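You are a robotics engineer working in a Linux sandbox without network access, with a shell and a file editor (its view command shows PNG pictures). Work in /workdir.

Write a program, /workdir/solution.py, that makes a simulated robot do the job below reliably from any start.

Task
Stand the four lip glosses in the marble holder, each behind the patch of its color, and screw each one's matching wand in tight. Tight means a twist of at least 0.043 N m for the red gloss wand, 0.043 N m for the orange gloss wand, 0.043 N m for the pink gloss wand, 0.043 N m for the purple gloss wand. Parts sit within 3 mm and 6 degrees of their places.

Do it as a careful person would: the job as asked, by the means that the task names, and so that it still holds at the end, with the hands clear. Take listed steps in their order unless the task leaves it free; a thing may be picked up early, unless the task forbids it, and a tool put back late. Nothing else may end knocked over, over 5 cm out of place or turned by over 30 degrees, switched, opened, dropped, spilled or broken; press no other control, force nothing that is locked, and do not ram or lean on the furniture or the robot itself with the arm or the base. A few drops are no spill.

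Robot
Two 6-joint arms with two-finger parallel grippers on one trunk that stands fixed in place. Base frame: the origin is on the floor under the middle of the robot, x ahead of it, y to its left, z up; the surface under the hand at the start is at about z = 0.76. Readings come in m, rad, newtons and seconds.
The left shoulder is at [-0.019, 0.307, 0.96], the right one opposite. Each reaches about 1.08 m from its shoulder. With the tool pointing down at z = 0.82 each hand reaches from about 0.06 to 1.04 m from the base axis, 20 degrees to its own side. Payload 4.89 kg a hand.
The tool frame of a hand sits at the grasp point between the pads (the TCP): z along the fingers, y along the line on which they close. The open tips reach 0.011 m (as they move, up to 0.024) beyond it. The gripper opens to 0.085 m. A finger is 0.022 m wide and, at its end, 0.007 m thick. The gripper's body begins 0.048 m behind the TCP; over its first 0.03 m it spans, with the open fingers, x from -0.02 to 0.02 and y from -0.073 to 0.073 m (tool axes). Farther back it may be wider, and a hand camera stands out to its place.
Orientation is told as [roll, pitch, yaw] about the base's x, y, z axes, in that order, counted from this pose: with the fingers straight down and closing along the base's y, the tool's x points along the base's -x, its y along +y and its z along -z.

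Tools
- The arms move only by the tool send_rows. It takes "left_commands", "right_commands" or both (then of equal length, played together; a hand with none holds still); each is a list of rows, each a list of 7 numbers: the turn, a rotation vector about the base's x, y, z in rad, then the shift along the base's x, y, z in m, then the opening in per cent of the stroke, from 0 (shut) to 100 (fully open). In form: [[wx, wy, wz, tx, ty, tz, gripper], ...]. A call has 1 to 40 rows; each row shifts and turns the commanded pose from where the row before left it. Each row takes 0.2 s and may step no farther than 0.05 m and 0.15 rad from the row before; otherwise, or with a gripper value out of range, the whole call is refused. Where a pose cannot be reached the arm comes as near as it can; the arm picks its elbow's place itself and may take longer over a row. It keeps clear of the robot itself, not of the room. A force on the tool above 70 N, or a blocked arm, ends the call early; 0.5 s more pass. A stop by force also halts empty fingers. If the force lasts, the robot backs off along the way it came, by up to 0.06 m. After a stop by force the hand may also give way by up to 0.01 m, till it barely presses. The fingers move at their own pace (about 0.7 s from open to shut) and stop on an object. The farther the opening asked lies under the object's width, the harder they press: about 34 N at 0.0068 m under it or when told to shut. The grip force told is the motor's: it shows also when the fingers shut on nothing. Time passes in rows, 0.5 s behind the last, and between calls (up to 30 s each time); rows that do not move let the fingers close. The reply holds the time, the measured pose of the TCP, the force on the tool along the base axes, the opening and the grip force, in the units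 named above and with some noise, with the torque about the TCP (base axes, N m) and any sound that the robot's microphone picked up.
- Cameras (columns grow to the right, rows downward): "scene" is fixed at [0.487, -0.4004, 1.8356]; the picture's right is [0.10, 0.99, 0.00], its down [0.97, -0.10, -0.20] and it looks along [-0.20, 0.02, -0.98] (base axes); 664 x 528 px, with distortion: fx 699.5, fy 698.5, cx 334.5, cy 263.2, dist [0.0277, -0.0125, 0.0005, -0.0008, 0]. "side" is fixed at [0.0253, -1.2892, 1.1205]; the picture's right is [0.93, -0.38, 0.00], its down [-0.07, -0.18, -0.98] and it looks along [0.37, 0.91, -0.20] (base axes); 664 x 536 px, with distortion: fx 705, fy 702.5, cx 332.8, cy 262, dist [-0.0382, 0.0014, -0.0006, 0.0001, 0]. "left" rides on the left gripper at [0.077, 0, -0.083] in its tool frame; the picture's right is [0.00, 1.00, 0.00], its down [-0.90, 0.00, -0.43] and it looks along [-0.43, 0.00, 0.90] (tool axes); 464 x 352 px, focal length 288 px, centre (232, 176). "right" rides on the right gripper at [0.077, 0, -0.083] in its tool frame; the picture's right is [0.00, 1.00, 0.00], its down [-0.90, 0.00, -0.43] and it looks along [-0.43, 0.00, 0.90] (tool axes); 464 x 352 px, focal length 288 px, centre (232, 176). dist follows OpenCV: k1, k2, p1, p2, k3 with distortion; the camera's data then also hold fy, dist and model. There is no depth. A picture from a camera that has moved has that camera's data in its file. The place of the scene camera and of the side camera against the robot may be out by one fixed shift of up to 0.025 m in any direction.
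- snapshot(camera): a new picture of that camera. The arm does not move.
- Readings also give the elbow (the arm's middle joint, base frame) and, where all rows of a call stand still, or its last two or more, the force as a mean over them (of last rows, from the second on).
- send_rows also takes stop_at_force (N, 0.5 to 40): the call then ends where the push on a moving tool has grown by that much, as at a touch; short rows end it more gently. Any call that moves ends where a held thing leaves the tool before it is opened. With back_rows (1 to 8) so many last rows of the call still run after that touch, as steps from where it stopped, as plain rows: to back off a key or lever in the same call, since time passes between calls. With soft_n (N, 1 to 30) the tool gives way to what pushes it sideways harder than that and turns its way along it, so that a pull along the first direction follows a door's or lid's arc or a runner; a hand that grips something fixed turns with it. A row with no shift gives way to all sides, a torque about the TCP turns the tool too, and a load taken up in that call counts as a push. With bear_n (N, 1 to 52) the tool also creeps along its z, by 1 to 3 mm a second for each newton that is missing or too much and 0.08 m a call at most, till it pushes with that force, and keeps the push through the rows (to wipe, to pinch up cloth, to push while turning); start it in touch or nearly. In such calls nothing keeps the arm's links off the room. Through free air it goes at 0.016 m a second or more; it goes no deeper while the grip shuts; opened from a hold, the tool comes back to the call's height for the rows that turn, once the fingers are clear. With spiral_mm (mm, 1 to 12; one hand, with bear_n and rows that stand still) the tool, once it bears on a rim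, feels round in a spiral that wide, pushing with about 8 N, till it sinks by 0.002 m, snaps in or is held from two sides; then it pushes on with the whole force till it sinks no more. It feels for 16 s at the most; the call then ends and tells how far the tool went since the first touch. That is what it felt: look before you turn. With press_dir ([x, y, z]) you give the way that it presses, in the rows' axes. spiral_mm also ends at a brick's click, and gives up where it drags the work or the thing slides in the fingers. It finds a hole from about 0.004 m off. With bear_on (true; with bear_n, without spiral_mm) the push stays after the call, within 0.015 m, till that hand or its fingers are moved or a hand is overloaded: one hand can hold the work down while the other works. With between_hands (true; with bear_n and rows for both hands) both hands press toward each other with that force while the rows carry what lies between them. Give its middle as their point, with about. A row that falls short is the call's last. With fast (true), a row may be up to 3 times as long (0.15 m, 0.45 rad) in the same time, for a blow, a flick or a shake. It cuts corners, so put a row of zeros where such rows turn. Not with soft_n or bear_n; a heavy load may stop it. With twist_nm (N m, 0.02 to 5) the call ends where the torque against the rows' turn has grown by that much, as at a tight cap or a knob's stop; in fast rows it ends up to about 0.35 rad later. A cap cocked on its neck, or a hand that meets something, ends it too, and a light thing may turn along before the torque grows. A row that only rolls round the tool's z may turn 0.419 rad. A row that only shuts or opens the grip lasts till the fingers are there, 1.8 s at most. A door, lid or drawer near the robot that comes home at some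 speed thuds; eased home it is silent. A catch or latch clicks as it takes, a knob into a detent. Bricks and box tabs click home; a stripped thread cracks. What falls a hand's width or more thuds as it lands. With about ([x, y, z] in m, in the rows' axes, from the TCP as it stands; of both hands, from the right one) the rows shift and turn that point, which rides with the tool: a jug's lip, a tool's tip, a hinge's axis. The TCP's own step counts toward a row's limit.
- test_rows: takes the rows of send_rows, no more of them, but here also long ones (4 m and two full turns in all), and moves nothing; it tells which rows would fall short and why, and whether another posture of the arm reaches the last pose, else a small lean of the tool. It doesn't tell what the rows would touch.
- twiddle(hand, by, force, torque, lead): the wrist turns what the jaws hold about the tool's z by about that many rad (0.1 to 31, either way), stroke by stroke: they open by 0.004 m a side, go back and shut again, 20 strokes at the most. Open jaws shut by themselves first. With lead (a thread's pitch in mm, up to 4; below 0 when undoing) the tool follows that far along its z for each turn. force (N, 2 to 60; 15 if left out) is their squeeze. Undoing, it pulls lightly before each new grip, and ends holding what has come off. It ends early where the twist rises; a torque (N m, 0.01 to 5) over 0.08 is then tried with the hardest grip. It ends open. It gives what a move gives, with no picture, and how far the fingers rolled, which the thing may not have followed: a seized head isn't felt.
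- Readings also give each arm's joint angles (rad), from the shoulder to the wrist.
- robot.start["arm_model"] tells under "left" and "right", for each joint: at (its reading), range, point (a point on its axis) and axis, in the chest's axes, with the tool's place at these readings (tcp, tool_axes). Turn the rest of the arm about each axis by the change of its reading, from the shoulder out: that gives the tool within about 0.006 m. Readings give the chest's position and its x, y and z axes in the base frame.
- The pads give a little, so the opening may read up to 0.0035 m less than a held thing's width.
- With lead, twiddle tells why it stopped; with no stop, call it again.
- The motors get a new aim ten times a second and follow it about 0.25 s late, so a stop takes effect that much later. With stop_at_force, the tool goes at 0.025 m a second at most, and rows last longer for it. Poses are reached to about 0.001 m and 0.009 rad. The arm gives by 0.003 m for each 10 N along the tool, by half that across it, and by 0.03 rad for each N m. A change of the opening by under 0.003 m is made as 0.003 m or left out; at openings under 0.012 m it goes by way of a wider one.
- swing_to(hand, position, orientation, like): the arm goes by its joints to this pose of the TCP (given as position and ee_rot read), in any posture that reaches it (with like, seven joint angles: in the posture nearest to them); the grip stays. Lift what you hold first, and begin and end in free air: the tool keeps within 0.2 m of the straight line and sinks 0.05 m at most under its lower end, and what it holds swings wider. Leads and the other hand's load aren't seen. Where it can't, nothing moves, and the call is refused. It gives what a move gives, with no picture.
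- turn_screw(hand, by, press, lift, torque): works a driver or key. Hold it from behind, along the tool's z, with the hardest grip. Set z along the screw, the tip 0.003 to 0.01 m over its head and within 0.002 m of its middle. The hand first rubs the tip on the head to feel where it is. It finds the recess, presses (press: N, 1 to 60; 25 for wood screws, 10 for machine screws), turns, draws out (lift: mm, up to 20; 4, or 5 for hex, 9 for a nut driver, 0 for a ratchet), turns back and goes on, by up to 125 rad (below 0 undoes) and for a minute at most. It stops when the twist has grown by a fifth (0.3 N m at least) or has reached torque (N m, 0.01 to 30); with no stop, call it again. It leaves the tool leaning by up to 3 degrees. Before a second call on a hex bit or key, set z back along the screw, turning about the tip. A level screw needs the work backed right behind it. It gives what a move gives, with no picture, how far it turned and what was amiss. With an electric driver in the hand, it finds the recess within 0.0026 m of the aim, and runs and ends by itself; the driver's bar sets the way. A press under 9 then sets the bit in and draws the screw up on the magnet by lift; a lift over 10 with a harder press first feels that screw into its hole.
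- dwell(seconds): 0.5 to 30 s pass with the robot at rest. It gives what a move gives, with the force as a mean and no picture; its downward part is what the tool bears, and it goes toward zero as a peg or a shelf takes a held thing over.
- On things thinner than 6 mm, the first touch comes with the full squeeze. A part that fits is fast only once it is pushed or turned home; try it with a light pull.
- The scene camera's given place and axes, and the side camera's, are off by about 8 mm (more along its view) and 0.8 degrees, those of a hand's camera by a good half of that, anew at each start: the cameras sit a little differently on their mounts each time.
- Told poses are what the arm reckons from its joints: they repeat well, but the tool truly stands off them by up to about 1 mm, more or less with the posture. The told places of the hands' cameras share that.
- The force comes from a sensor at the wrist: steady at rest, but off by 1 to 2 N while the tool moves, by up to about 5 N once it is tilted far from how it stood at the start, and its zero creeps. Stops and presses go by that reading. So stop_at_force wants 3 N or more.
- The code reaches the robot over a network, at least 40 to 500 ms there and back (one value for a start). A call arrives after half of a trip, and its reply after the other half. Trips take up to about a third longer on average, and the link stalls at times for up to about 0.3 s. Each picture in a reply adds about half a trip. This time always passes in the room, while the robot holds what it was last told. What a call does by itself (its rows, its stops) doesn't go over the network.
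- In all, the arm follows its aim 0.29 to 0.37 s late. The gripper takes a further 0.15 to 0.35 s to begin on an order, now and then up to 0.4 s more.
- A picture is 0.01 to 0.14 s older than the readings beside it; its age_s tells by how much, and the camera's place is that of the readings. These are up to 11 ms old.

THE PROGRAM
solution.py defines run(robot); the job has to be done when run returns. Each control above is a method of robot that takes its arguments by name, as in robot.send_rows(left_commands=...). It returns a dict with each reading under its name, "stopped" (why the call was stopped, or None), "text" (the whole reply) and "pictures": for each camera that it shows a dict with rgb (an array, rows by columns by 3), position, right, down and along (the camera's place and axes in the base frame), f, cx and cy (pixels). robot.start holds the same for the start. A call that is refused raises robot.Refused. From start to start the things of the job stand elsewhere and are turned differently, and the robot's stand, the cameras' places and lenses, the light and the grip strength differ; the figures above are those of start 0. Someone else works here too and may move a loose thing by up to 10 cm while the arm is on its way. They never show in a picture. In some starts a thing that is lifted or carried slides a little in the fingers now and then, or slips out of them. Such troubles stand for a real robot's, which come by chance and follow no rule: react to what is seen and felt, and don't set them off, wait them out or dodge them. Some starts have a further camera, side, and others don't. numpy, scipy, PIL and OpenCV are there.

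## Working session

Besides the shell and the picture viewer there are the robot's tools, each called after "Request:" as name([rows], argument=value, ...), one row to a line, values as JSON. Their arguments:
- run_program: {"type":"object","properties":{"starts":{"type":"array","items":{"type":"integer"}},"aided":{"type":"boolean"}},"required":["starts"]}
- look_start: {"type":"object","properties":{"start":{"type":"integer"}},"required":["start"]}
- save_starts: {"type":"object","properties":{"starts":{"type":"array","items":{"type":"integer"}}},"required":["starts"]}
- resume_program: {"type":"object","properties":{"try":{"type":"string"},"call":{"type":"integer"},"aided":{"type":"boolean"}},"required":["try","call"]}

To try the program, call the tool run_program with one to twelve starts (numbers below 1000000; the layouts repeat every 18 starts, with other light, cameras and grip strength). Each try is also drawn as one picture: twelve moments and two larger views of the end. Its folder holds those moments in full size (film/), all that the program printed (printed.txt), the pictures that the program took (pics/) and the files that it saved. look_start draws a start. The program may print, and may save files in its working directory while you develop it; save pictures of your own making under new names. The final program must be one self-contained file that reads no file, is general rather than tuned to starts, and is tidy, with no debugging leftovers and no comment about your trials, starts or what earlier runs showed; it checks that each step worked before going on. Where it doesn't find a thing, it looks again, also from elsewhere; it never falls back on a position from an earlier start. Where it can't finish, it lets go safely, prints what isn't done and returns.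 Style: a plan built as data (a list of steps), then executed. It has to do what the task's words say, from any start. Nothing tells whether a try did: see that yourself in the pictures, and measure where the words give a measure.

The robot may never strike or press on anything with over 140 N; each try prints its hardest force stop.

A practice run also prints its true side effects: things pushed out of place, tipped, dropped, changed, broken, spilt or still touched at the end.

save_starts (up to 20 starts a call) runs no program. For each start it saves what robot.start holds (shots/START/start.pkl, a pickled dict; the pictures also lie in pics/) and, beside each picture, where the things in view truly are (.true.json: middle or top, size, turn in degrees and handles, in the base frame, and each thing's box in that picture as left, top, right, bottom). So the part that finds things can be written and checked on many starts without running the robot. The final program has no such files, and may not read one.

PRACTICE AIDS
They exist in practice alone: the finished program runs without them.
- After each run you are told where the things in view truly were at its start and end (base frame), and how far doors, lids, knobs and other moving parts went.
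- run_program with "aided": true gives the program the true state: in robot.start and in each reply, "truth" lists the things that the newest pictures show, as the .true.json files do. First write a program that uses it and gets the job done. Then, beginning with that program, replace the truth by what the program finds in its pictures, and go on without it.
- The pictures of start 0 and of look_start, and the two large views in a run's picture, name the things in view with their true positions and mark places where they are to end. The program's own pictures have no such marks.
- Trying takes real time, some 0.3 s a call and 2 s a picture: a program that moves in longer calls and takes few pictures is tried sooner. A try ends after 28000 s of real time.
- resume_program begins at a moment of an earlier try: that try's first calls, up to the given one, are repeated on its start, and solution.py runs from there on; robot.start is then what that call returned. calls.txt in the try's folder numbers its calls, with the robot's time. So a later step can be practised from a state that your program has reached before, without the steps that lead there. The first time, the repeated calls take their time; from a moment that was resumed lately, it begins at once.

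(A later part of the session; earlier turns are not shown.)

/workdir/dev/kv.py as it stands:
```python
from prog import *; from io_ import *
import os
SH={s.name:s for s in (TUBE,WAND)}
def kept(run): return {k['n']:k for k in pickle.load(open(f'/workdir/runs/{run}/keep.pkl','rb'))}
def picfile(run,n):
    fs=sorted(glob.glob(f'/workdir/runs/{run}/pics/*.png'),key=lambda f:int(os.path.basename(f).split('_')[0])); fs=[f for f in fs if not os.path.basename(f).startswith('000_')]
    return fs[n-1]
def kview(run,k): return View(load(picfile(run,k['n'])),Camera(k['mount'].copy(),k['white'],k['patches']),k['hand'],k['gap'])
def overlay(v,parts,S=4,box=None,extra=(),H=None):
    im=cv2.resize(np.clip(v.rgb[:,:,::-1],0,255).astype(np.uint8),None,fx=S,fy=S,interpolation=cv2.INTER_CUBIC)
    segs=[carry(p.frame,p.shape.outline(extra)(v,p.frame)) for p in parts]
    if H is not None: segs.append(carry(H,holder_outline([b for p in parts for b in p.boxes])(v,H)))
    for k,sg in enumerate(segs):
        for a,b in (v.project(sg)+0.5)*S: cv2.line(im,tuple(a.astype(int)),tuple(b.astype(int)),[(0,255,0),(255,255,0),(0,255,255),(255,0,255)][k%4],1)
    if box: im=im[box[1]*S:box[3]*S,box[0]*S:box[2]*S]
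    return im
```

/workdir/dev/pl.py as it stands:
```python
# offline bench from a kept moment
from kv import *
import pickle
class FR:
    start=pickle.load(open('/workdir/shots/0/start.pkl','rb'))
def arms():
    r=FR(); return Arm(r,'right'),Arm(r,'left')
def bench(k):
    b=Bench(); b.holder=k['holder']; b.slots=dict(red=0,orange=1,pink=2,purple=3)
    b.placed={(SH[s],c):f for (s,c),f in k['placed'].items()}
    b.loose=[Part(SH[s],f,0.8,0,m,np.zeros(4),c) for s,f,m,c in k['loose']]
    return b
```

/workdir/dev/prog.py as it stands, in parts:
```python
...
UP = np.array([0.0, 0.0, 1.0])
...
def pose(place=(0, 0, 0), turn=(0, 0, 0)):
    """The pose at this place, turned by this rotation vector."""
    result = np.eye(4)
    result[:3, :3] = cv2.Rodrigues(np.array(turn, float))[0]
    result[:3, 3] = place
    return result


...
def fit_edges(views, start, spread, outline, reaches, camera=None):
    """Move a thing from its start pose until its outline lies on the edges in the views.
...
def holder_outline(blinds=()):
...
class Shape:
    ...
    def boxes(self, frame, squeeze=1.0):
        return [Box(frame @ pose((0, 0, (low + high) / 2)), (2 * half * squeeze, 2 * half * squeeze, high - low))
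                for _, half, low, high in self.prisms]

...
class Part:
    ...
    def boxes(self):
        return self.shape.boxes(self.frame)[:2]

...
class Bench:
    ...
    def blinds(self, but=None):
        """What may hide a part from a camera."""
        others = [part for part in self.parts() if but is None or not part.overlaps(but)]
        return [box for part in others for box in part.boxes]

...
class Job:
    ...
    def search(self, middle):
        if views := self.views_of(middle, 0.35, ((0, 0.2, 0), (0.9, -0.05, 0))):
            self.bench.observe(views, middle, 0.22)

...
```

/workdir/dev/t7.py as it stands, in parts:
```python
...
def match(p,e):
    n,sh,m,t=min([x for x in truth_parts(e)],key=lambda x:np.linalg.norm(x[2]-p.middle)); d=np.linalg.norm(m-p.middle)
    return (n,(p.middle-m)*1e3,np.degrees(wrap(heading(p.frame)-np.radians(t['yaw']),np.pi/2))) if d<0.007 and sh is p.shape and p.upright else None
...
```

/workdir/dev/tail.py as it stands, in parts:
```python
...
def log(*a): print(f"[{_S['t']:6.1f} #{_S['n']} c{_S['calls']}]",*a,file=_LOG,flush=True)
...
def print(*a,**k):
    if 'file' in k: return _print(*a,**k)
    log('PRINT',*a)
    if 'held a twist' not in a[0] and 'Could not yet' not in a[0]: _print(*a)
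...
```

Request:
run_program(starts=[100,101,102,103,104,105,106,107,108,109,110,111])

```text
start 100: the program ran to its end; ended at 655 s after 235 calls; force stops 0; side effects: none; picture: runs/024_start100/film.png
truly, at the start (base frame, m): red lip gloss middle [0.658, -0.163, 0.794], turned -4.0 degrees; orange lip gloss middle [0.598, 0.094, 0.794], turned -53.0 degrees; pink lip gloss middle [0.627, -0.017, 0.794], turned -55.0 degrees; purple lip gloss middle [0.532, -0.113, 0.794], turned -43.0 degrees; red gloss wand middle [0.93, -0.254, 0.808], turned -53.0 degrees; orange gloss wand middle [0.863, -0.305, 0.808], turned -53.0 degrees; pink gloss wand middle [0.964, -0.229, 0.808], turned -53.0 degrees; purple gloss wand middle [0.897, -0.28, 0.808], turned -53.0 degrees; brush washing bowl middle [0.806, 0.184, 0.786], turned -45.0 degrees; face cloth middle [0.631, 0.347, 0.763], its own corners [[0.441, 0.335, 0.764], [0.635, 0.162, 0.763], [0.812, 0.356, 0.763], [0.619, 0.529, 0.765]], 100% lying open; marble holder middle [0.764, -0.141, 0.778], turned -45.0 degrees; silver hair clip arm middle [0.971, 0.173, 0.84], turned to -0.0 degrees (shut 0.0, open 24.0); hair clip middle [0.971, 0.173, 0.838], turned -51.0 degrees; gold hair clip arm middle [0.986, 0.188, 0.84], turned to -0.0 degrees (shut 0.0, open 24.0); hair clip middle [0.986, 0.188, 0.838], turned -43.0 degrees; black hair clip arm middle [1.001, 0.203, 0.84], turned to -0.0 degrees (shut 0.0, open 24.0)
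truly, at the end (base frame, m): red lip gloss middle [0.725, -0.082, 0.805], turned -45.0 degrees; orange lip gloss middle [0.757, -0.115, 0.805], turned -45.0 degrees; pink lip gloss middle [0.79, -0.148, 0.805], turned -45.0 degrees; purple lip gloss middle [0.823, -0.18, 0.805], turned -45.0 degrees; red gloss wand middle [0.725, -0.082, 0.826], turned -54.0 degrees; orange gloss wand middle [0.757, -0.115, 0.826], turned -9.0 degrees; pink gloss wand middle [0.79, -0.148, 0.826], turned 18.0 degrees; purple gloss wand middle [0.823, -0.18, 0.826], turned -12.0 degrees
truly, parts that move: silver hair clip arm turns from 0 (shut) to 24 (open) degrees: -0 at the start, -0 to -0 on the way, -0 at the end; gold hair clip arm turns from 0 (shut) to 24 (open) degrees: -0 at the start, -0 to -0 on the way, -0 at the end; black hair clip arm turns from 0 (shut) to 24 (open) degrees: -0 at the start, -0 to -0 on the way, -0 at the end; mirror light knob turns from 0 (shut) to 120 (open) degrees: 0 at the start, 0 to 0 on the way, 0 at the end; mirror head turns from 0 (shut) to 180 (open) degrees: 0 at the start, 0 to 0 on the way, 0 at the end
All steps are done.

start 101: the program ran to its end; ended at 771 s after 280 calls; force stops 0; side effects: none; picture: runs/024_start101/film.png
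truly, at the start (base frame, m): red lip gloss middle [0.672, 0.192, 0.794], turned -25.0 degrees; orange lip gloss middle [0.586, 0.042, 0.794], turned -52.0 degrees; pink lip gloss middle [0.659, 0.23, 0.794], turned -144.0 degrees; purple lip gloss middle [0.592, 0.23, 0.794], turned -160.0 degrees; red gloss wand middle [0.893, -0.072, 0.808], turned -67.0 degrees; orange gloss wand middle [0.816, -0.104, 0.808], turned -67.0 degrees; pink gloss wand middle [0.932, -0.056, 0.808], turned -67.0 degrees; purple gloss wand middle [0.855, -0.088, 0.808], turned -67.0 degrees; brush washing bowl middle [0.806, 0.396, 0.786], turned -45.0 degrees; wand block middle [0.874, -0.08, 0.786], turned -67.0 degrees; face cloth middle [0.631, 0.559, 0.763], its own corners [[0.441, 0.547, 0.764], [0.635, 0.374, 0.763], [0.812, 0.568, 0.763], [0.619, 0.741, 0.765]], 100% lying open; marble holder middle [0.764, 0.071, 0.778], turned -45.0 degrees
truly, at the end (base frame, m): red lip gloss middle [0.725, 0.129, 0.805], turned -45.0 degrees; orange lip gloss middle [0.756, 0.097, 0.805], turned -45.0 degrees; pink lip gloss middle [0.79, 0.064, 0.805], turned -135.0 degrees; purple lip gloss middle [0.822, 0.032, 0.804], turned -136.0 degrees; red gloss wand middle [0.725, 0.129, 0.826], turned -67.0 degrees; orange gloss wand middle [0.756, 0.097, 0.826], turned -24.0 degrees; pink gloss wand middle [0.79, 0.064, 0.826], turned -38.0 degrees; purple gloss wand middle [0.822, 0.032, 0.826], turned -18.0 degrees; face cloth middle [0.631, 0.559, 0.763], its own corners [[0.441, 0.547, 0.764], [0.635, 0.374, 0.763], [0.812, 0.568, 0.763], [0.619, 0.741, 0.765]], 100% lying open
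truly, parts that move: silver hair clip arm turns from 0 (shut) to 24 (open) degrees: -0 at the start, -0 to -0 on the way, -0 at the end; gold hair clip arm turns from 0 (shut) to 24 (open) degrees: -0 at the start, -0 to -0 on the way, -0 at the end; mirror light knob turns from 0 (shut) to 120 (open) degrees: 0 at the start, 0 to 0 on the way, 0 at the end; mirror head turns from 0 (shut) to 180 (open) degrees: 0 at the start, 0 to 0 on the way, 0 at the end
All steps are done.

start 102: the program ran to its end; ended at 616 s after 232 calls; force stops 0; side effects: none; picture: runs/024_start102/film.png
truly, at the start (base frame, m): red lip gloss middle [0.503, 0.094, 0.794], turned -102.0 degrees; orange lip gloss middle [0.528, 0.178, 0.794], turned 40.0 degrees; pink lip gloss middle [0.684, 0.221, 0.794], turned -86.0 degrees; purple lip gloss middle [0.541, 0.086, 0.794], turned -58.0 degrees; red gloss wand middle [0.672, -0.209, 0.808], turned -62.0 degrees; orange gloss wand middle [0.598, -0.249, 0.808], turned -62.0 degrees; pink gloss wand middle [0.709, -0.19, 0.808], turned -62.0 degrees; purple gloss wand middle [0.635, -0.229, 0.808], turned -62.0 degrees; wand block middle [0.653, -0.219, 0.786], turned -62.0 degrees; mirror head middle [0.978, -0.366, 1.088], turned to 0.0 degrees (shut 0.0, open 180.0); mirror light knob middle [0.912, -0.371, 0.79], turned to 0.0 degrees (shut 0.0, open 120.0); paper tissue middle [0.867, -0.467, 0.762], its own corners [[0.809, -0.402, 0.762], [0.781, -0.491, 0.76], [0.924, -0.536, 0.76], [0.952, -0.44, 0.76]], 99% lying open; makeup mirror middle [0.978, -0.366, 0.929], turned -90.0 degrees; marble holder middle [0.64, -0.04, 0.778], turned -90.0 degrees; swatch card middle [0.765, -0.56, 0.76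], turned -84.0 degrees; bangle middle [0.86, -0.08, 0.765], turned -90.0 degrees
truly, at the end (base frame, m): red lip gloss middle [0.654, 0.029, 0.804], turned -90.0 degrees; orange lip gloss middle [0.654, -0.017, 0.805], turned 0.0 degrees; pink lip gloss middle [0.654, -0.063, 0.805], turned -90.0 degrees; purple lip gloss middle [0.654, -0.109, 0.805], turned -90.0 degrees; red gloss wand middle [0.654, 0.029, 0.826], turned -61.0 degrees; orange gloss wand middle [0.654, -0.017, 0.826], turned -18.0 degrees; pink gloss wand middle [0.654, -0.063, 0.826], turned -108.0 degrees; purple gloss wand middle [0.654, -0.109, 0.826], turned -97.0 degrees
truly, parts that move: mirror head turns from 0 (shut) to 180 (open) degrees: 0 at the start, 0 to 0 on the way, 0 at the end; mirror light knob turns from 0 (shut) to 120 (open) degrees: 0 at the start, 0 to 0 on the way, 0 at the end; silver hair clip arm turns from 0 (shut) to 24 (open) degrees: -0 at the start, -0 to -0 on the way, -0 at the end; gold hair clip arm turns from 0 (shut) to 24 (open) degrees: -0 at the start, -0 to -0 on the way, -0 at the end
All steps are done.

start 103: the program ran to its end; ended at 609 s after 235 calls; force stops 0; side effects: none; picture: runs/024_start103/film.png
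truly, at the start (base frame, m): red lip gloss middle [0.649, 0.004, 0.794], turned -46.0 degrees; orange lip gloss middle [0.56, 0.039, 0.794], turned -29.0 degrees; pink lip gloss middle [0.568, -0.083, 0.794], turned 108.0 degrees; purple lip gloss middle [0.628, -0.041, 0.794], turned -46.0 degrees; red gloss wand middle [0.884, -0.169, 0.808], turned -53.0 degrees; orange gloss wand middle [0.817, -0.22, 0.808], turned -53.0 degrees; pink gloss wand middle [0.917, -0.144, 0.808], turned -53.0 degrees; purple gloss wand middle [0.851, -0.195, 0.808], turned -53.0 degrees; brush washing bowl middle [0.806, 0.255, 0.786], turned -45.0 degrees; marble holder middle [0.764, -0.071, 0.778], turned -45.0 degrees; face cloth middle [0.631, 0.417, 0.763], its own corners [[0.441, 0.406, 0.764], [0.635, 0.232, 0.763], [0.812, 0.426, 0.763], [0.619, 0.599, 0.765]], 100% lying open; silver hair clip arm middle [0.971, 0.243, 0.84], turned to -0.0 degrees (shut 0.0, open 24.0); hair clip middle [0.972, 0.243, 0.838], turned -51.0 degrees; bangle middle [0.948, 0.057, 0.765], turned -45.0 degrees; wand block middle [0.867, -0.182, 0.786], turned -53.0 degrees; hair clip middle [0.986, 0.258, 0.838], turned -43.0 degrees
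truly, at the end (base frame, m): red lip gloss middle [0.724, -0.011, 0.805], turned -45.0 degrees; orange lip gloss middle [0.757, -0.045, 0.805], turned -45.0 degrees; pink lip gloss middle [0.79, -0.077, 0.805], turned 135.0 degrees; purple lip gloss middle [0.822, -0.11, 0.805], turned -45.0 degrees; red gloss wand middle [0.724, -0.011, 0.826], turned -53.0 degrees; orange gloss wand middle [0.757, -0.045, 0.826], turned -87.0 degrees; pink gloss wand middle [0.79, -0.077, 0.826], turned -19.0 degrees; purple gloss wand middle [0.822, -0.11, 0.826], turned -3.0 degrees; face cloth middle [0.631, 0.417, 0.763], its own corners [[0.441, 0.406, 0.764], [0.635, 0.232, 0.763], [0.812, 0.426, 0.763], [0.619, 0.599, 0.765]], 100% lying open
truly, parts that move: silver hair clip arm turns from 0 (shut) to 24 (open) degrees: -0 at the start, -0 to -0 on the way, -0 at the end; gold hair clip arm turns from 0 (shut) to 24 (open) degrees: -0 at the start, -0 to -0 on the way, -0 at the end; mirror light knob turns from 0 (shut) to 120 (open) degrees: 0 at the start, 0 to 0 on the way, 0 at the end
All steps are done.

start 104: the program ran to its end; ended at 602 s after 237 calls; force stops 0; side effects: none; picture: runs/024_start104/film.png
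truly, at the start (base frame, m): red lip gloss middle [0.613, -0.339, 0.794], turned -69.0 degrees; orange lip gloss middle [0.606, -0.212, 0.794], turned -10.0 degrees; pink lip gloss middle [0.613, -0.266, 0.794], turned 9.0 degrees; purple lip gloss middle [0.389, -0.351, 0.794], turned -97.0 degrees; red gloss wand middle [0.491, -0.65, 0.808], turned -60.0 degrees; orange gloss wand middle [0.418, -0.692, 0.808], turned -60.0 degrees; pink gloss wand middle [0.527, -0.63, 0.808], turned -60.0 degrees; purple gloss wand middle [0.454, -0.671, 0.808], turned -60.0 degrees; wand block middle [0.473, -0.661, 0.786], turned -60.0 degrees; face cloth middle [0.792, -0.002, 0.763], its own corners [[0.649, 0.125, 0.764], [0.663, -0.135, 0.763], [0.926, -0.123, 0.763], [0.911, 0.136, 0.765]], 100% lying open; brush washing bowl middle [0.8, -0.24, 0.786], turned -90.0 degrees
truly, at the end (base frame, m): red lip gloss middle [0.554, -0.371, 0.805], turned -90.0 degrees; orange lip gloss middle [0.554, -0.417, 0.805], turned 0.0 degrees; pink lip gloss middle [0.554, -0.463, 0.805], turned 0.0 degrees; purple lip gloss middle [0.554, -0.509, 0.805], turned -90.0 degrees; red gloss wand middle [0.554, -0.371, 0.826], turned -62.0 degrees; orange gloss wand middle [0.554, -0.417, 0.826], turned -11.0 degrees; pink gloss wand middle [0.554, -0.463, 0.826], turned -14.0 degrees; purple gloss wand middle [0.554, -0.509, 0.826], turned -10.0 degrees; wand block middle [0.473, -0.661, 0.786], turned -60.0 degrees
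truly, parts that move: silver hair clip arm turns from 0 (shut) to 24 (open) degrees: -0 at the start, -0 to -0 on the way, -0 at the end; gold hair clip arm turns from 0 (shut) to 24 (open) degrees: -0 at the start, -0 to -0 on the way, -0 at the end; mirror light knob turns from 0 (shut) to 120 (open) degrees: 0 at the start, 0 to 0 on the way, 0 at the end; mirror head turns from 0 (shut) to 180 (open) degrees: 0 at the start, 0 to 0 on the way, 0 at the end
All steps are done.

start 105: the program ran to its end; ended at 613 s after 231 calls; force stops 0; side effects: none; picture: runs/024_start105/film.png
truly, at the start (base frame, m): red lip gloss middle [0.686, 0.188, 0.794], turned -21.0 degrees; orange lip gloss middle [0.49, 0.076, 0.794], turned -58.0 degrees; pink lip gloss middle [0.577, 0.17, 0.794], turned -52.0 degrees; purple lip gloss middle [0.566, -0.026, 0.794], turned -31.0 degrees; red gloss wand middle [0.883, -0.183, 0.808], turned -47.0 degrees; orange gloss wand middle [0.822, -0.241, 0.808], turned -47.0 degrees; pink gloss wand middle [0.913, -0.154, 0.808], turned -47.0 degrees; purple gloss wand middle [0.852, -0.212, 0.808], turned -47.0 degrees; wand block middle [0.868, -0.197, 0.786], turned -47.0 degrees; brush washing bowl middle [0.806, 0.325, 0.786], turned -45.0 degrees; face cloth middle [0.631, 0.488, 0.763], its own corners [[0.441, 0.477, 0.764], [0.635, 0.303, 0.763], [0.812, 0.497, 0.763], [0.619, 0.67, 0.765]], 100% lying open; marble holder middle [0.764, 0.0, 0.778], turned -45.0 degrees; silver hair clip arm middle [0.971, 0.314, 0.84], turned to -0.0 degrees (shut 0.0, open 24.0); hair clip middle [0.972, 0.314, 0.838], turned -51.0 degrees; gold hair clip arm middle [0.986, 0.329, 0.84], turned to -0.0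 degrees (shut 0.0, open 24.0); hair clip middle [0.986, 0.329, 0.838], turned -43.0 degrees
truly, at the end (base frame, m): red lip gloss middle [0.726, 0.059, 0.805], turned -45.0 degrees; orange lip gloss middle [0.757, 0.026, 0.805], turned -45.0 degrees; pink lip gloss middle [0.79, -0.007, 0.805], turned -45.0 degrees; purple lip gloss middle [0.822, -0.039, 0.805], turned -45.0 degrees; red gloss wand middle [0.726, 0.059, 0.826], turned -48.0 degrees; orange gloss wand middle [0.757, 0.026, 0.826], turned -1.0 degrees; pink gloss wand middle [0.79, -0.007, 0.826], turned -12.0 degrees; purple gloss wand middle [0.822, -0.039, 0.826], turned 5.0 degrees; face cloth middle [0.631, 0.488, 0.763], its own corners [[0.441, 0.477, 0.764], [0.635, 0.303, 0.763], [0.812, 0.497, 0.763], [0.619, 0.67, 0.765]], 100% lying open
truly, parts that move: silver hair clip arm turns from 0 (shut) to 24 (open) degrees: -0 at the start, -0 to -0 on the way, -0 at the end; gold hair clip arm turns from 0 (shut) to 24 (open) degrees: -0 at the start, -0 to -0 on the way, -0 at the end; mirror light knob turns from 0 (shut) to 120 (open) degrees: 0 at the start, 0 to 0 on the way, 0 at the end; mirror head turns from 0 (shut) to 180 (open) degrees: 0 at the start, 0 to 0 on the way, 0 at the end
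All steps are done.

start 106: the program ran to its end; ended at 640 s after 234 calls; force stops 0; side effects: none; picture: runs/024_start106/film.png
truly, at the start (base frame, m): red lip gloss middle [0.471, -0.354, 0.794], turned -93.0 degrees; orange lip gloss middle [0.513, -0.308, 0.794], turned -121.0 degrees; pink lip gloss middle [0.476, -0.291, 0.794], turned -87.0 degrees; purple lip gloss middle [0.365, -0.367, 0.794], turned -174.0 degrees; red gloss wand middle [0.499, -0.721, 0.808], turned -71.0 degrees; orange gloss wand middle [0.419, -0.749, 0.808], turned -71.0 degrees; pink gloss wand middle [0.538, -0.708, 0.808], turned -71.0 degrees; purple gloss wand middle [0.459, -0.735, 0.808], turned -71.0 degrees; wand block middle [0.479, -0.728, 0.786], turned -71.0 degrees; marble holder middle [0.49, -0.49, 0.778], turned -90.0 degrees; face cloth middle [0.742, -0.052, 0.763], its own corners [[0.599, 0.075, 0.764], [0.613, -0.184, 0.763], [0.876, -0.173, 0.763], [0.861, 0.086, 0.765]], 100% lying open
truly, at the end (base frame, m): red lip gloss middle [0.504, -0.421, 0.805], turned -90.0 degrees; orange lip gloss middle [0.504, -0.467, 0.804], turned -90.0 degrees; pink lip gloss middle [0.504, -0.513, 0.804], turned -91.0 degrees; purple lip gloss middle [0.504, -0.559, 0.805], turned -180.0 degrees; red gloss wand middle [0.504, -0.421, 0.826], turned -71.0 degrees; orange gloss wand middle [0.504, -0.467, 0.826], turned -28.0 degrees; pink gloss wand middle [0.504, -0.513, 0.826], turned -27.0 degrees; purple gloss wand middle [0.504, -0.559, 0.826], turned -30.0 degrees; wand block middle [0.479, -0.728, 0.786], turned -71.0 degrees
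truly, parts that move: silver hair clip arm turns from 0 (shut) to 24 (open) degrees: -0 at the start, -0 to -0 on the way, -0 at the end; gold hair clip arm turns from 0 (shut) to 24 (open) degrees: -0 at the start, -0 to -0 on the way, -0 at the end; mirror light knob turns from 0 (shut) to 120 (open) degrees: 0 at the start, 0 to 0 on the way, 0 at the end
All steps are done.

start 107: the program ran to its end; ended at 615 s after 231 calls; force stops 0; side effects: none; picture: runs/024_start107/film.png
truly, at the start (base frame, m): red lip gloss middle [0.652, -0.106, 0.794], turned -51.0 degrees; orange lip gloss middle [0.558, 0.104, 0.794], turned -28.0 degrees; pink lip gloss middle [0.557, 0.011, 0.794], turned -41.0 degrees; purple lip gloss middle [0.606, -0.03, 0.794], turned -60.0 degrees; red gloss wand middle [0.878, -0.224, 0.808], turned -43.0 degrees; orange gloss wand middle [0.821, -0.285, 0.808], turned -43.0 degrees; pink gloss wand middle [0.907, -0.193, 0.808], turned -43.0 degrees; purple gloss wand middle [0.85, -0.254, 0.808], turned -43.0 degrees; marble holder middle [0.764, -0.071, 0.778], turned -45.0 degrees; wand block middle [0.864, -0.239, 0.786], turned -43.0 degrees; brush washing bowl middle [0.806, 0.255, 0.786], turned -45.0 degrees
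truly, at the end (base frame, m): red lip gloss middle [0.724, -0.012, 0.805], turned -46.0 degrees; orange lip gloss middle [0.757, -0.045, 0.804], turned -46.0 degrees; pink lip gloss middle [0.79, -0.078, 0.805], turned -45.0 degrees; purple lip gloss middle [0.822, -0.11, 0.804], turned -46.0 degrees; red gloss wand middle [0.724, -0.012, 0.826], turned -42.0 degrees; orange gloss wand middle [0.757, -0.045, 0.826], turned -74.0 degrees; pink gloss wand middle [0.79, -0.078, 0.826], turned -11.0 degrees; purple gloss wand middle [0.822, -0.11, 0.826], turned -9.0 degrees; face cloth middle [0.631, 0.417, 0.763], its own corners [[0.441, 0.406, 0.764], [0.635, 0.232, 0.763], [0.812, 0.426, 0.763], [0.619, 0.599, 0.765]], 100% lying open
truly, parts that move: silver hair clip arm turns from 0 (shut) to 24 (open) degrees: -0 at the start, -0 to -0 on the way, -0 at the end; gold hair clip arm turns from 0 (shut) to 24 (open) degrees: -0 at the start, -0 to -0 on the way, -0 at the end; mirror light knob turns from 0 (shut) to 120 (open) degrees: 0 at the start, 0 to 0 on the way, 0 at the end
All steps are done.

start 108: the program ran to its end; ended at 590 s after 239 calls; force stops 0; side effects: none; picture: runs/024_start108/film.png
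truly, at the start (base frame, m): red lip gloss middle [0.335, -0.418, 0.794], turned -49.0 degrees; orange lip gloss middle [0.362, -0.245, 0.794], turned -139.0 degrees; pink lip gloss middle [0.311, -0.26, 0.794], turned -93.0 degrees; purple lip gloss middle [0.4, -0.327, 0.794], turned -24.0 degrees; red gloss wand middle [0.42, -0.647, 0.808], turned -91.0 degrees; orange gloss wand middle [0.336, -0.644, 0.808], turned -91.0 degrees; pink gloss wand middle [0.462, -0.648, 0.808], turned -91.0 degrees; purple gloss wand middle [0.378, -0.645, 0.808], turned -91.0 degrees; face cloth middle [0.692, -0.051, 0.763], its own corners [[0.549, 0.075, 0.764], [0.563, -0.184, 0.763], [0.826, -0.173, 0.763], [0.811, 0.086, 0.765]], 100% lying open; wand block middle [0.399, -0.646, 0.786], turned -91.0 degrees; brush washing bowl middle [0.7, -0.29, 0.786], turned -90.0 degrees
truly, at the end (base frame, m): red lip gloss middle [0.454, -0.421, 0.805], turned 0.0 degrees; orange lip gloss middle [0.454, -0.467, 0.805], turned 180.0 degrees; pink lip gloss middle [0.454, -0.513, 0.805], turned -89.0 degrees; purple lip gloss middle [0.454, -0.559, 0.805], turned 0.0 degrees; red gloss wand middle [0.454, -0.421, 0.826], turned -91.0 degrees; orange gloss wand middle [0.454, -0.467, 0.826], turned -47.0 degrees; pink gloss wand middle [0.454, -0.513, 0.826], turned -46.0 degrees; purple gloss wand middle [0.454, -0.559, 0.826], turned -51.0 degrees; wand block middle [0.399, -0.646, 0.786], turned -91.0 degrees
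truly, parts that move: silver hair clip arm turns from 0 (shut) to 24 (open) degrees: -0 at the start, -0 to -0 on the way, -0 at the end; gold hair clip arm turns from 0 (shut) to 24 (open) degrees: -0 at the start, -0 to -0 on the way, -0 at the end; mirror light knob turns from 0 (shut) to 120 (open) degrees: 0 at the start, 0 to 0 on the way, 0 at the end
All steps are done.

start 109: the program ran to its end; ended at 585 s after 239 calls; force stops 0; side effects: none; picture: runs/024_start109/film.png
truly, at the start (base frame, m): red lip gloss middle [0.568, -0.245, 0.794], turned -155.0 degrees; orange lip gloss middle [0.499, -0.274, 0.794], turned 83.0 degrees; pink lip gloss middle [0.408, -0.183, 0.794], turned -147.0 degrees; purple lip gloss middle [0.362, -0.283, 0.794], turned -37.0 degrees; red gloss wand middle [0.478, -0.658, 0.808], turned -69.0 degrees; orange gloss wand middle [0.4, -0.688, 0.808], turned -69.0 degrees; pink gloss wand middle [0.518, -0.644, 0.808], turned -69.0 degrees; purple gloss wand middle [0.439, -0.673, 0.808], turned -69.0 degrees; face cloth middle [0.742, -0.002, 0.763], its own corners [[0.599, 0.125, 0.764], [0.613, -0.134, 0.763], [0.876, -0.123, 0.763], [0.861, 0.136, 0.765]], 100% lying open; brush washing bowl middle [0.75, -0.24, 0.786], turned -90.0 degrees; wand block middle [0.459, -0.666, 0.786], turned -69.0 degrees; marble holder middle [0.49, -0.44, 0.778], turned -90.0 degrees
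truly, at the end (base frame, m): red lip gloss middle [0.504, -0.371, 0.805], turned 180.0 degrees; orange lip gloss middle [0.504, -0.417, 0.805], turned 90.0 degrees; pink lip gloss middle [0.504, -0.463, 0.805], turned 180.0 degrees; purple lip gloss middle [0.504, -0.509, 0.805], turned 0.0 degrees; red gloss wand middle [0.504, -0.371, 0.826], turned -68.0 degrees; orange gloss wand middle [0.504, -0.417, 0.826], turned -24.0 degrees; pink gloss wand middle [0.504, -0.463, 0.826], turned -25.0 degrees; purple gloss wand middle [0.504, -0.509, 0.826], turned -30.0 degrees; wand block middle [0.459, -0.666, 0.786], turned -69.0 degrees
truly, parts that move: silver hair clip arm turns from 0 (shut) to 24 (open) degrees: -0 at the start, -0 to -0 on the way, -0 at the end; gold hair clip arm turns from 0 (shut) to 24 (open) degrees: -0 at the start, -0 to -0 on the way, -0 at the end; mirror light knob turns from 0 (shut) to 120 (open) degrees: 0 at the start, 0 to 0 on the way, 0 at the end; mirror head turns from 0 (shut) to 180 (open) degrees: 0 at the start, 0 to 0 on the way, 0 at the end; palette lid turns from 0 (shut) to 135 (open) degrees: -0 at the start, -0 to -0 on the way, -0 at the end
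All steps are done.

start 110: the program ran to its end; ended at 658 s after 256 calls; force stops 0; side effects: none; picture: runs/024_start110/film.png
truly, at the start (base frame, m): red lip gloss middle [0.717, 0.237, 0.794], turned 133.0 degrees; orange lip gloss middle [0.531, 0.147, 0.794], turned -83.0 degrees; pink lip gloss middle [0.614, 0.178, 0.794], turned -82.0 degrees; purple lip gloss middle [0.672, 0.2, 0.794], turned 8.0 degrees; red gloss wand middle [0.867, -0.111, 0.808], turned -55.0 degrees; orange gloss wand middle [0.799, -0.16, 0.808], turned -55.0 degrees; pink gloss wand middle [0.902, -0.087, 0.808], turned -55.0 degrees; purple gloss wand middle [0.833, -0.136, 0.808], turned -55.0 degrees; brush washing bowl middle [0.806, 0.396, 0.786], turned -45.0 degrees; face cloth middle [0.631, 0.559, 0.763], its own corners [[0.441, 0.547, 0.764], [0.635, 0.374, 0.763], [0.812, 0.568, 0.763], [0.619, 0.741, 0.765]], 100% lying open; silver hair clip arm middle [0.971, 0.385, 0.84], turned to -0.0 degrees (shut 0.0, open 24.0); hair clip middle [0.972, 0.385, 0.838], turned -51.0 degrees; gold hair clip arm middle [0.986, 0.4, 0.84], turned to -0.0 degrees (shut 0.0, open 24.0); hair clip middle [0.986, 0.4, 0.838], turned -43.0 degrees; black hair clip arm middle [1.001, 0.414, 0.84], turned to -0.0 degrees (shut 0.0, open 24.0); hair clip middle [1.001, 0.414, 0.838], turned -35.0 degrees
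truly, at the end (base frame, m): red lip gloss middle [0.725, 0.13, 0.805], turned 135.0 degrees; orange lip gloss middle [0.757, 0.097, 0.805], turned -45.0 degrees; pink lip gloss middle [0.79, 0.064, 0.805], turned -45.0 degrees; purple lip gloss middle [0.822, 0.032, 0.805], turned 45.0 degrees; red gloss wand middle [0.725, 0.13, 0.826], turned -55.0 degrees; orange gloss wand middle [0.757, 0.097, 0.826], turned -5.0 degrees; pink gloss wand middle [0.79, 0.064, 0.826], turned -9.0 degrees; purple gloss wand middle [0.822, 0.032, 0.826], turned -14.0 degrees; face cloth middle [0.631, 0.559, 0.763], its own corners [[0.441, 0.547, 0.764], [0.635, 0.374, 0.763], [0.812, 0.568, 0.763], [0.619, 0.741, 0.765]], 100% lying open
truly, parts that move: silver hair clip arm turns from 0 (shut) to 24 (open) degrees: -0 at the start, -0 to -0 on the way, -0 at the end; gold hair clip arm turns from 0 (shut) to 24 (open) degrees: -0 at the start, -0 to -0 on the way, -0 at the end; black hair clip arm turns from 0 (shut) to 24 (open) degrees: -0 at the start, -0 to -0 on the way, -0 at the end; mirror light knob turns from 0 (shut) to 120 (open) degrees: 0 at the start, 0 to 0 on the way, 0 at the end
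All steps are done.

start 111: the program ran to its end; ended at 615 s after 238 calls; force stops 0; side effects: none; picture: runs/024_start111/film.png
truly, at the start (base frame, m): red lip gloss middle [0.685, 0.0, 0.794], turned 51.0 degrees; orange lip gloss middle [0.594, -0.153, 0.794], turned -60.0 degrees; pink lip gloss middle [0.661, 0.077, 0.794], turned 7.0 degrees; purple lip gloss middle [0.607, -0.193, 0.794], turned -56.0 degrees; red gloss wand middle [0.867, -0.336, 0.808], turned -66.0 degrees; orange gloss wand middle [0.79, -0.37, 0.808], turned -66.0 degrees; pink gloss wand middle [0.906, -0.319, 0.808], turned -66.0 degrees; purple gloss wand middle [0.829, -0.353, 0.808], turned -66.0 degrees; marble holder middle [0.764, -0.141, 0.778], turned -45.0 degrees; face cloth middle [0.631, 0.347, 0.763], its own corners [[0.441, 0.335, 0.764], [0.635, 0.162, 0.763], [0.812, 0.356, 0.763], [0.619, 0.529, 0.765]], 100% lying open; brush washing bowl middle [0.806, 0.184, 0.786], turned -45.0 degrees; wand block middle [0.848, -0.344, 0.786], turned -66.0 degrees
truly, at the end (base frame, m): red lip gloss middle [0.725, -0.082, 0.805], turned 45.0 degrees; orange lip gloss middle [0.758, -0.115, 0.804], turned -136.0 degrees; pink lip gloss middle [0.79, -0.148, 0.805], turned 45.0 degrees; purple lip gloss middle [0.822, -0.18, 0.805], turned -45.0 degrees; red gloss wand middle [0.725, -0.082, 0.826], turned -66.0 degrees; orange gloss wand middle [0.758, -0.115, 0.826], turned -21.0 degrees; pink gloss wand middle [0.79, -0.148, 0.826], turned -20.0 degrees; purple gloss wand middle [0.822, -0.18, 0.826], turned -14.0 degrees
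truly, parts that move: silver hair clip arm turns from 0 (shut) to 24 (open) degrees: -0 at the start, -0 to -0 on the way, -0 at the end; gold hair clip arm turns from 0 (shut) to 24 (open) degrees: -0 at the start, -0 to -0 on the way, -0 at the end; mirror light knob turns from 0 (shut) to 120 (open) degrees: 0 at the start, 0 to 0 on the way, 0 at the end; mirror head turns from 0 (shut) to 180 (open) degrees: 0 at the start, 0 to 0 on the way, 0 at the end; palette lid turns from 0 (shut) to 135 (open) degrees: -0 at the start, -0 to -0 on the way, -0 at the end
All steps are done.
```

```bash
cd /workdir; cat > dev/st.sh <<'E'
#!/bin/bash
# margins over a batch
cd /workdir/runs; P=$1
for r in ${P}_*; do grep -H "TROUBLE\|Traceback\|MOVED\|set aside\|heard\|PRINT The [a-z ]* not" $r/log.txt | sed 's/.log.txt:\[ *[0-9.]* / [/; s/^[0-9]*_//' | cut -c1-170; done
python3 - $P <<'F'
import sys,re,glob,numpy as np
L=[l for f in glob.glob(sys.argv[1]+'_*/log.txt') for l in open(f)]
def g(p): return np.array([float(m[1]) for l in L if (m:=re.search(p,l))])
for n,p in dict(cal=r'calibrate \w+ \w+ ([\d.]+)',holder=r'   holder \w+ ([\d.]+)',held=r'   held ([\d.]+)',refT=r'refit lip gloss ([\d.]+)',refW=r'refit gloss wand ([\d.]+)',twist=r'   twist ([\d.]+)',rolled=r'rolled: ([\d.]+)',colT=r'  lU\* .* \w+\+([\d.]+)',colW=r'  gU\* .* \w+\+([\d.]+)',supT=r'  lU\* .* s([\d.]+)',supW=r'  gU\* .* s([\d.]+)').items():
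    v=g(p); print(n,len(v),np.round(np.percentile(v,[0,1,5,50,100]),2))
F
E
bash dev/st.sh 024
```

```text
start101 [#66 c221] !!!! TROUBLE the left camera does not show the holder
start101 [#74 c239] !!!! TROUBLE the left camera does not show the holder
start101 [#83 c260] !!!! TROUBLE the gloss wand is not where it was seen
cal 16 [0.26 0.28 0.34 0.94 0.96]
holder 238 [0.79 0.82 0.87 0.92 0.98]
held 225 [0.61 0.64 0.69 0.77 0.9 ]
refT 265 [0.54 0.58 0.64 0.76 0.88]
refW 197 [0.17 0.42 0.45 0.64 0.85]
twist 48 [0.12 0.12 0.13 0.2  0.37]
rolled 48 [11.62 11.62 11.71 12.59 12.85]
colT 48 [0.12 0.12 0.18 0.56 0.96]
colW 48 [0.46 0.5  0.55 0.8  1.1 ]
supT 48 [0.7  0.7  0.7  0.77 0.84]
supW 48 [0.64 0.64 0.66 0.74 0.82]
```

View /workdir/runs/024_start101/film.png

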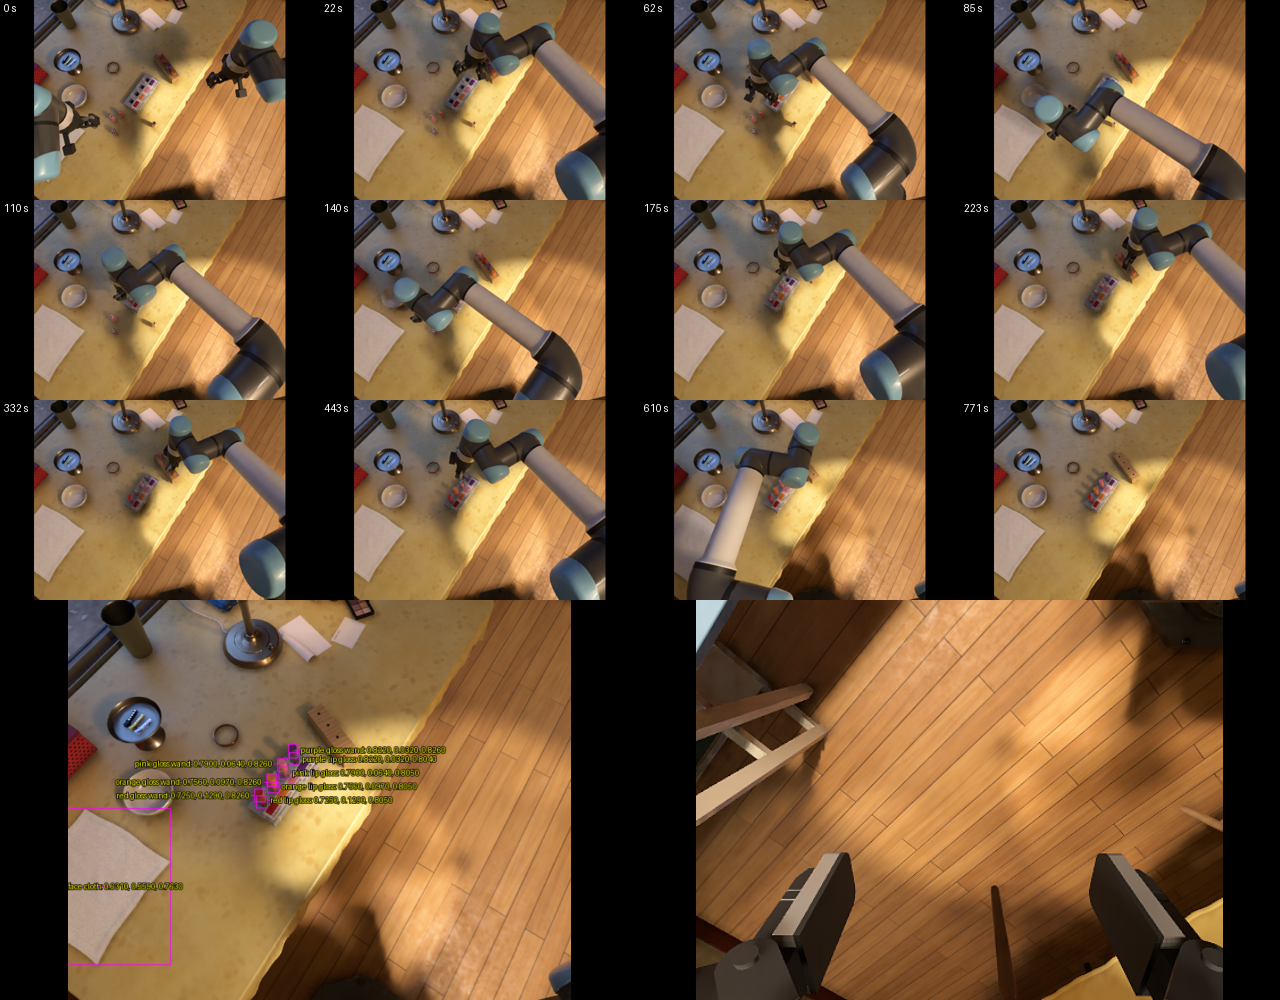

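```bash
cd /workdir/runs; sed -n '/bring gloss wand purple/,$p' 024_start101/log.txt | cut -c1-180 | head -48; grep -h "   twist" 024_*/log.txt | sed 's/.*twist //' | sort -n | tail -6;  grep -h "  lU\* " 024_*/log.txt | awk '{print $NF}' | sed 's/+/ /' | sort -k2 -n | head -8 | tr '\n' ';'
```

```text
[ 532.7 #58 c197] ==== bring gloss wand purple
[ 532.7 #58 c197] transfer ('right', 0.25, 'lean', -0.15, [0.0, 0.0, 71.0], 19.2, 38.2, 0.04, 0.06) 0.1s
[ 535.2 #59 c199]    refit gloss wand 0.6 [0.1, -0.2, -0.0]
[ 545.0 #60 c204]    held 0.7 foot [-10.6, -0.8, -70.0] d [-0.2, -0.8, 0.7] tilt [ 0.154 -0.001] 0.2s
[ 545.0 #60 c204]    holder True 0.9 [763.7, 69.9, 797.3] 45.2
[ 545.0 #60 c204]    refit lip gloss 0.66 [-0.2, -0.2, 0.0]
[ 545.0 #60 c204]    miss [1.3, -1.9, 93.9]
[ 549.4 #61 c207]    held 0.77 foot [-10.7, -0.7, -69.9] d [-0.3, -0.7, 0.9] tilt [ 0.153 -0.   ] 0.2s
[ 549.4 #61 c207]    holder True 0.88 [764.0, 69.5, 797.3] 45.3
[ 549.4 #61 c207]    refit lip gloss 0.67 [0.5, -0.1, 0.0]
[ 549.4 #61 c207]    miss [-0.9, 0.6, 51.7]
[ 551.2 #62 c209]    held 0.79 foot [-10.7, -0.7, -69.9] d [-0.3, -0.7, 0.9] tilt [ 0.154 -0.   ] 0.3s
[ 551.2 #62 c209]    holder True 0.9 [764.1, 69.5, 797.3] 45.2
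[ 551.2 #62 c209]    refit lip gloss 0.6 [0.3, -0.0, 0.0]
[ 551.2 #62 c209]    miss [-0.4, -0.1, 51.3]
[ 556.5 #62 c211]     send_rows right [0.8223, 0.0304, 0.8644] [-0.1, 0.3, 0.3] 0.0197 stopped in row 12 (right hand): touch
[ 559.6 #63 c214]    refit gloss wand 0.57 [0.6, -1.5, 0.0]
[ 559.6 #63 c214] ==== tighten purple
[ 571.0 #64 c217] guess 0.38 [0.77  0.067 0.797] 45.2 0.2s
[ 574.5 #65 c219] guess 0.43 [0.77  0.071 0.797] 45.2 0.2s
[ 579.3 #66 c221] guess 0.47 [0.798 0.083 0.797] 45.2 0.2s
[ 579.3 #66 c221] calibrate left False 0.26 [0.0, 0.0, 0.0, 0.0, 0.0, 0.0] [764.1, 69.5, 797.3] 45.2
[ 579.3 #66 c221] !!!! TROUBLE the left camera does not show the holder
[ 579.3 #66 c221] PRINT Could not yet screw the purple gloss wand in tight: the left camera does not show the holder.
[ 582.3 #66 c223] ==== tighten purple
[ 585.2 #67 c225] guess 0.38 [0.77  0.067 0.797] 45.2 0.3s
[ 588.7 #68 c227] guess 0.44 [0.772 0.071 0.797] 45.2 0.2s
[ 593.5 #69 c229] guess 0.47 [0.798 0.083 0.797] 45.2 0.2s
[ 613.9 #74 c239] calibrate left False 0.36 [0.0, 0.0, 0.0, 0.0, 0.0, 0.0] [791.7, 79.7, 795.5] 44.9
[ 613.9 #74 c239] !!!! TROUBLE the left camera does not show the holder
[ 613.9 #74 c239] PRINT Could not yet screw the purple gloss wand in tight: the left camera does not show the holder.
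[ 616.8 #74 c241] ==== tighten purple
[ 621.4 #75 c243] guess 0.42 [0.772 0.068 0.796] 44.9 0.2s
[ 624.8 #76 c245] guess 0.48 [0.772 0.072 0.796] 44.9 0.2s
[ 645.2 #81 c255] calibrate left True 0.89 [3.7, -0.8, -11.1, 0.4, 7.2, -0.2] [763.3, 70.1, 796.9] 45.1
[ 650.1 #82 c257]    refit gloss wand 0.17 None
[ 650.1 #82 c257] ==== look over
[ 662.8 #83 c260]    holder True 0.86 [764.4, 69.8, 796.9] 45.3
[ 662.8 #83 c260]    refit lip gloss 0.77 [0.1, -0.9, 0.0]
[ 662.8 #83 c260]    refit lip gloss 0.79 [-1.2, -0.2, 0.0]
[ 662.8 #83 c260]    refit lip gloss 0.8 [0.8, 0.3, 0.0]
[ 662.8 #83 c260]    refit lip gloss 0.68 [0.3, 0.1, 0.0]
[ 662.8 #83 c260]    refit gloss wand 0.57 [0.1, -0.1, -5.0]
[ 662.8 #83 c260]    refit gloss wand 0.44 [-1.0, -0.5, -5.0]
[ 662.8 #83 c260]    refit gloss wand 0.48 [0.3, -0.4, -5.0]
[ 662.8 #83 c260]    refit gloss wand 0.54 [-0.0, -1.2, 0.0]
[ 662.8 #83 c260] !!!! TROUBLE the gloss wand is not where it was seen
[ 662.8 #83 c260] PRINT Could not yet screw the purple gloss wand in tight: the gloss wand is not where it was seen.
0.24 [0.01, 0.01, 0.01, 0.25, 0.0, 0.0]
0.25 [0.0, 0.01, 0.25, 0.0, -0.01]
0.25 [0.0, 0.01, 0.25, 0.01, 0.0]
0.26 [0.0, 0.08, 0.26, 0.01, -0.01]
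0.28 [0.01, 0.0, 0.01, 0.29, 0.0, 0.0]
0.37 [0.0, -0.01, 0.09, 0.37, -0.01, -0.01]
pink 0.12;pink 0.13;pink 0.16;pink 0.22;orange 0.26;pink 0.27;pink 0.32;orange 0.37;
```

```bash
cd /workdir/dev; cat > sg.py <<'E'
from pl import *
import re,sys
for run in sys.argv[1:]:
    K=kept(run); out=[]
    for l in open(f'/workdir/runs/{run}/log.txt'):
        m=re.match(r'\[.*#(\d+) c\d+\] guess ([\d.]+) \[(.*)\] ([-\d.]+)',l)
        if not m or int(m[1]) not in K: continue
        k=K[int(m[1])]; v=kview(run,k); b=bench(k); p=np.array(m[3].split(),float); p[2]=k['holder'][2,3]
        res=[]
        for du,dv in ((0,0),(0.028,0),(0,0.046),(-0.028,0)):
            b.holder=pose(p,np.radians(float(m[4]))*UP)@pose((du,dv,0))
            ld=SH[k['held'][0]].boxes(v.hand@k['held'][1]) if k['held'] else []
            res.append(round(float(fit_edges([v],b.holder,[0.004,0.004,0,0,0,0.05],holder_outline(b.blinds()+ld),(4,2,1.5))[1]),2))
        out.append(f'{len(k["placed"])}p sc{m[2]} {res}')
    print(run,*out,sep=' | ')
E
python3 sg.py 024_start101 019_start12 019_start14 018_start5 018_start11 023_start0 024_start10{0,2,3,4,5,6,7,8,9} 024_start11{0,1}
```

```text
024_start101 | 0p sc0.85 [0.96, 0.42, 0.76, 0.34] | 8p sc0.38 [0.68, 0.51, 0.6, 0.34] | 8p sc0.43 [0.65, 0.42, 0.64, 0.52] | 8p sc0.47 [0.33, 0.37, 0.34, 0.41] | 8p sc0.38 [0.63, 0.43, 0.57, 0.28] | 8p sc0.44 [0.68, 0.44, 0.67, 0.52] | 8p sc0.47 [0.51, 0.31, 0.4, 0.5] | 8p sc0.42 [0.71, 0.41, 0.64, 0.47] | 8p sc0.48 [0.76, 0.44, 0.7, 0.49]
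019_start12 | 0p sc0.86 [0.86, 0.49, 0.72, 0.38] | 0p sc0.85 [0.97, 0.43, 0.77, 0.4] | 1p sc0.78 [0.94, 0.39, 0.81, 0.37] | 4p sc0.56 [0.95, 0.4, 0.71, 0.33]
019_start14 | 0p sc0.85 [0.87, 0.43, 0.72, 0.42] | 0p sc0.6 [0.98, 0.52, 0.68, 0.5] | 1p sc0.78 [0.95, 0.42, 0.76, 0.38] | 3p sc0.62 [0.95, 0.51, 0.71, 0.4] | 4p sc0.56 [0.87, 0.45, 0.68, 0.47]
018_start5 | 0p sc0.86 [0.87, 0.36, 0.68, 0.37] | 5p sc0.5 [0.92, 0.58, 0.71, 0.37] | 5p sc0.5 [0.93, 0.61, 0.72, 0.42] | 5p sc0.5 [0.9, 0.57, 0.68, 0.39] | 7p sc0.47 [0.89, 0.49, 0.68, 0.41]
018_start11 | 0p sc0.83 [0.88, 0.46, 0.75, 0.47] | 6p sc0.38 [0.65, 0.47, 0.53, 0.39] | 6p sc0.43 [0.7, 0.53, 0.63, 0.48] | 6p sc0.45 [0.71, 0.56, 0.59, 0.53]
023_start0 | 0p sc0.54 [0.46, 0.27, 0.43, 0.33]
024_start100 | 0p sc0.85 [0.73, 0.45, 0.61, 0.37]
024_start102 | 0p sc0.88 [0.9, 0.35, 0.72, 0.43]
024_start103 | 0p sc0.86 [0.86, 0.45, 0.75, 0.47]
024_start104 | 0p sc0.86 [0.86, 0.45, 0.68, 0.4]
024_start105 | 0p sc0.87 [0.85, 0.48, 0.72, 0.39]
024_start106 | 0p sc0.88 [0.83, 0.4, 0.7, 0.41]
024_start107 | 0p sc0.88 [0.95, 0.41, 0.75, 0.41]
024_start108 | 0p sc0.83 [0.56, 0.38, 0.45, 0.35]
024_start109 | 0p sc0.83 [0.63, 0.29, 0.51, 0.38]
024_start110 | 0p sc0.8 [0.48, 0.33, 0.4, 0.38] | 8p sc0.41 [0.79, 0.31, 0.63, 0.32] | 8p sc0.46 [0.77, 0.28, 0.68, 0.49]
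024_start111 | 0p sc0.87 [0.93, 0.39, 0.74, 0.39]
```

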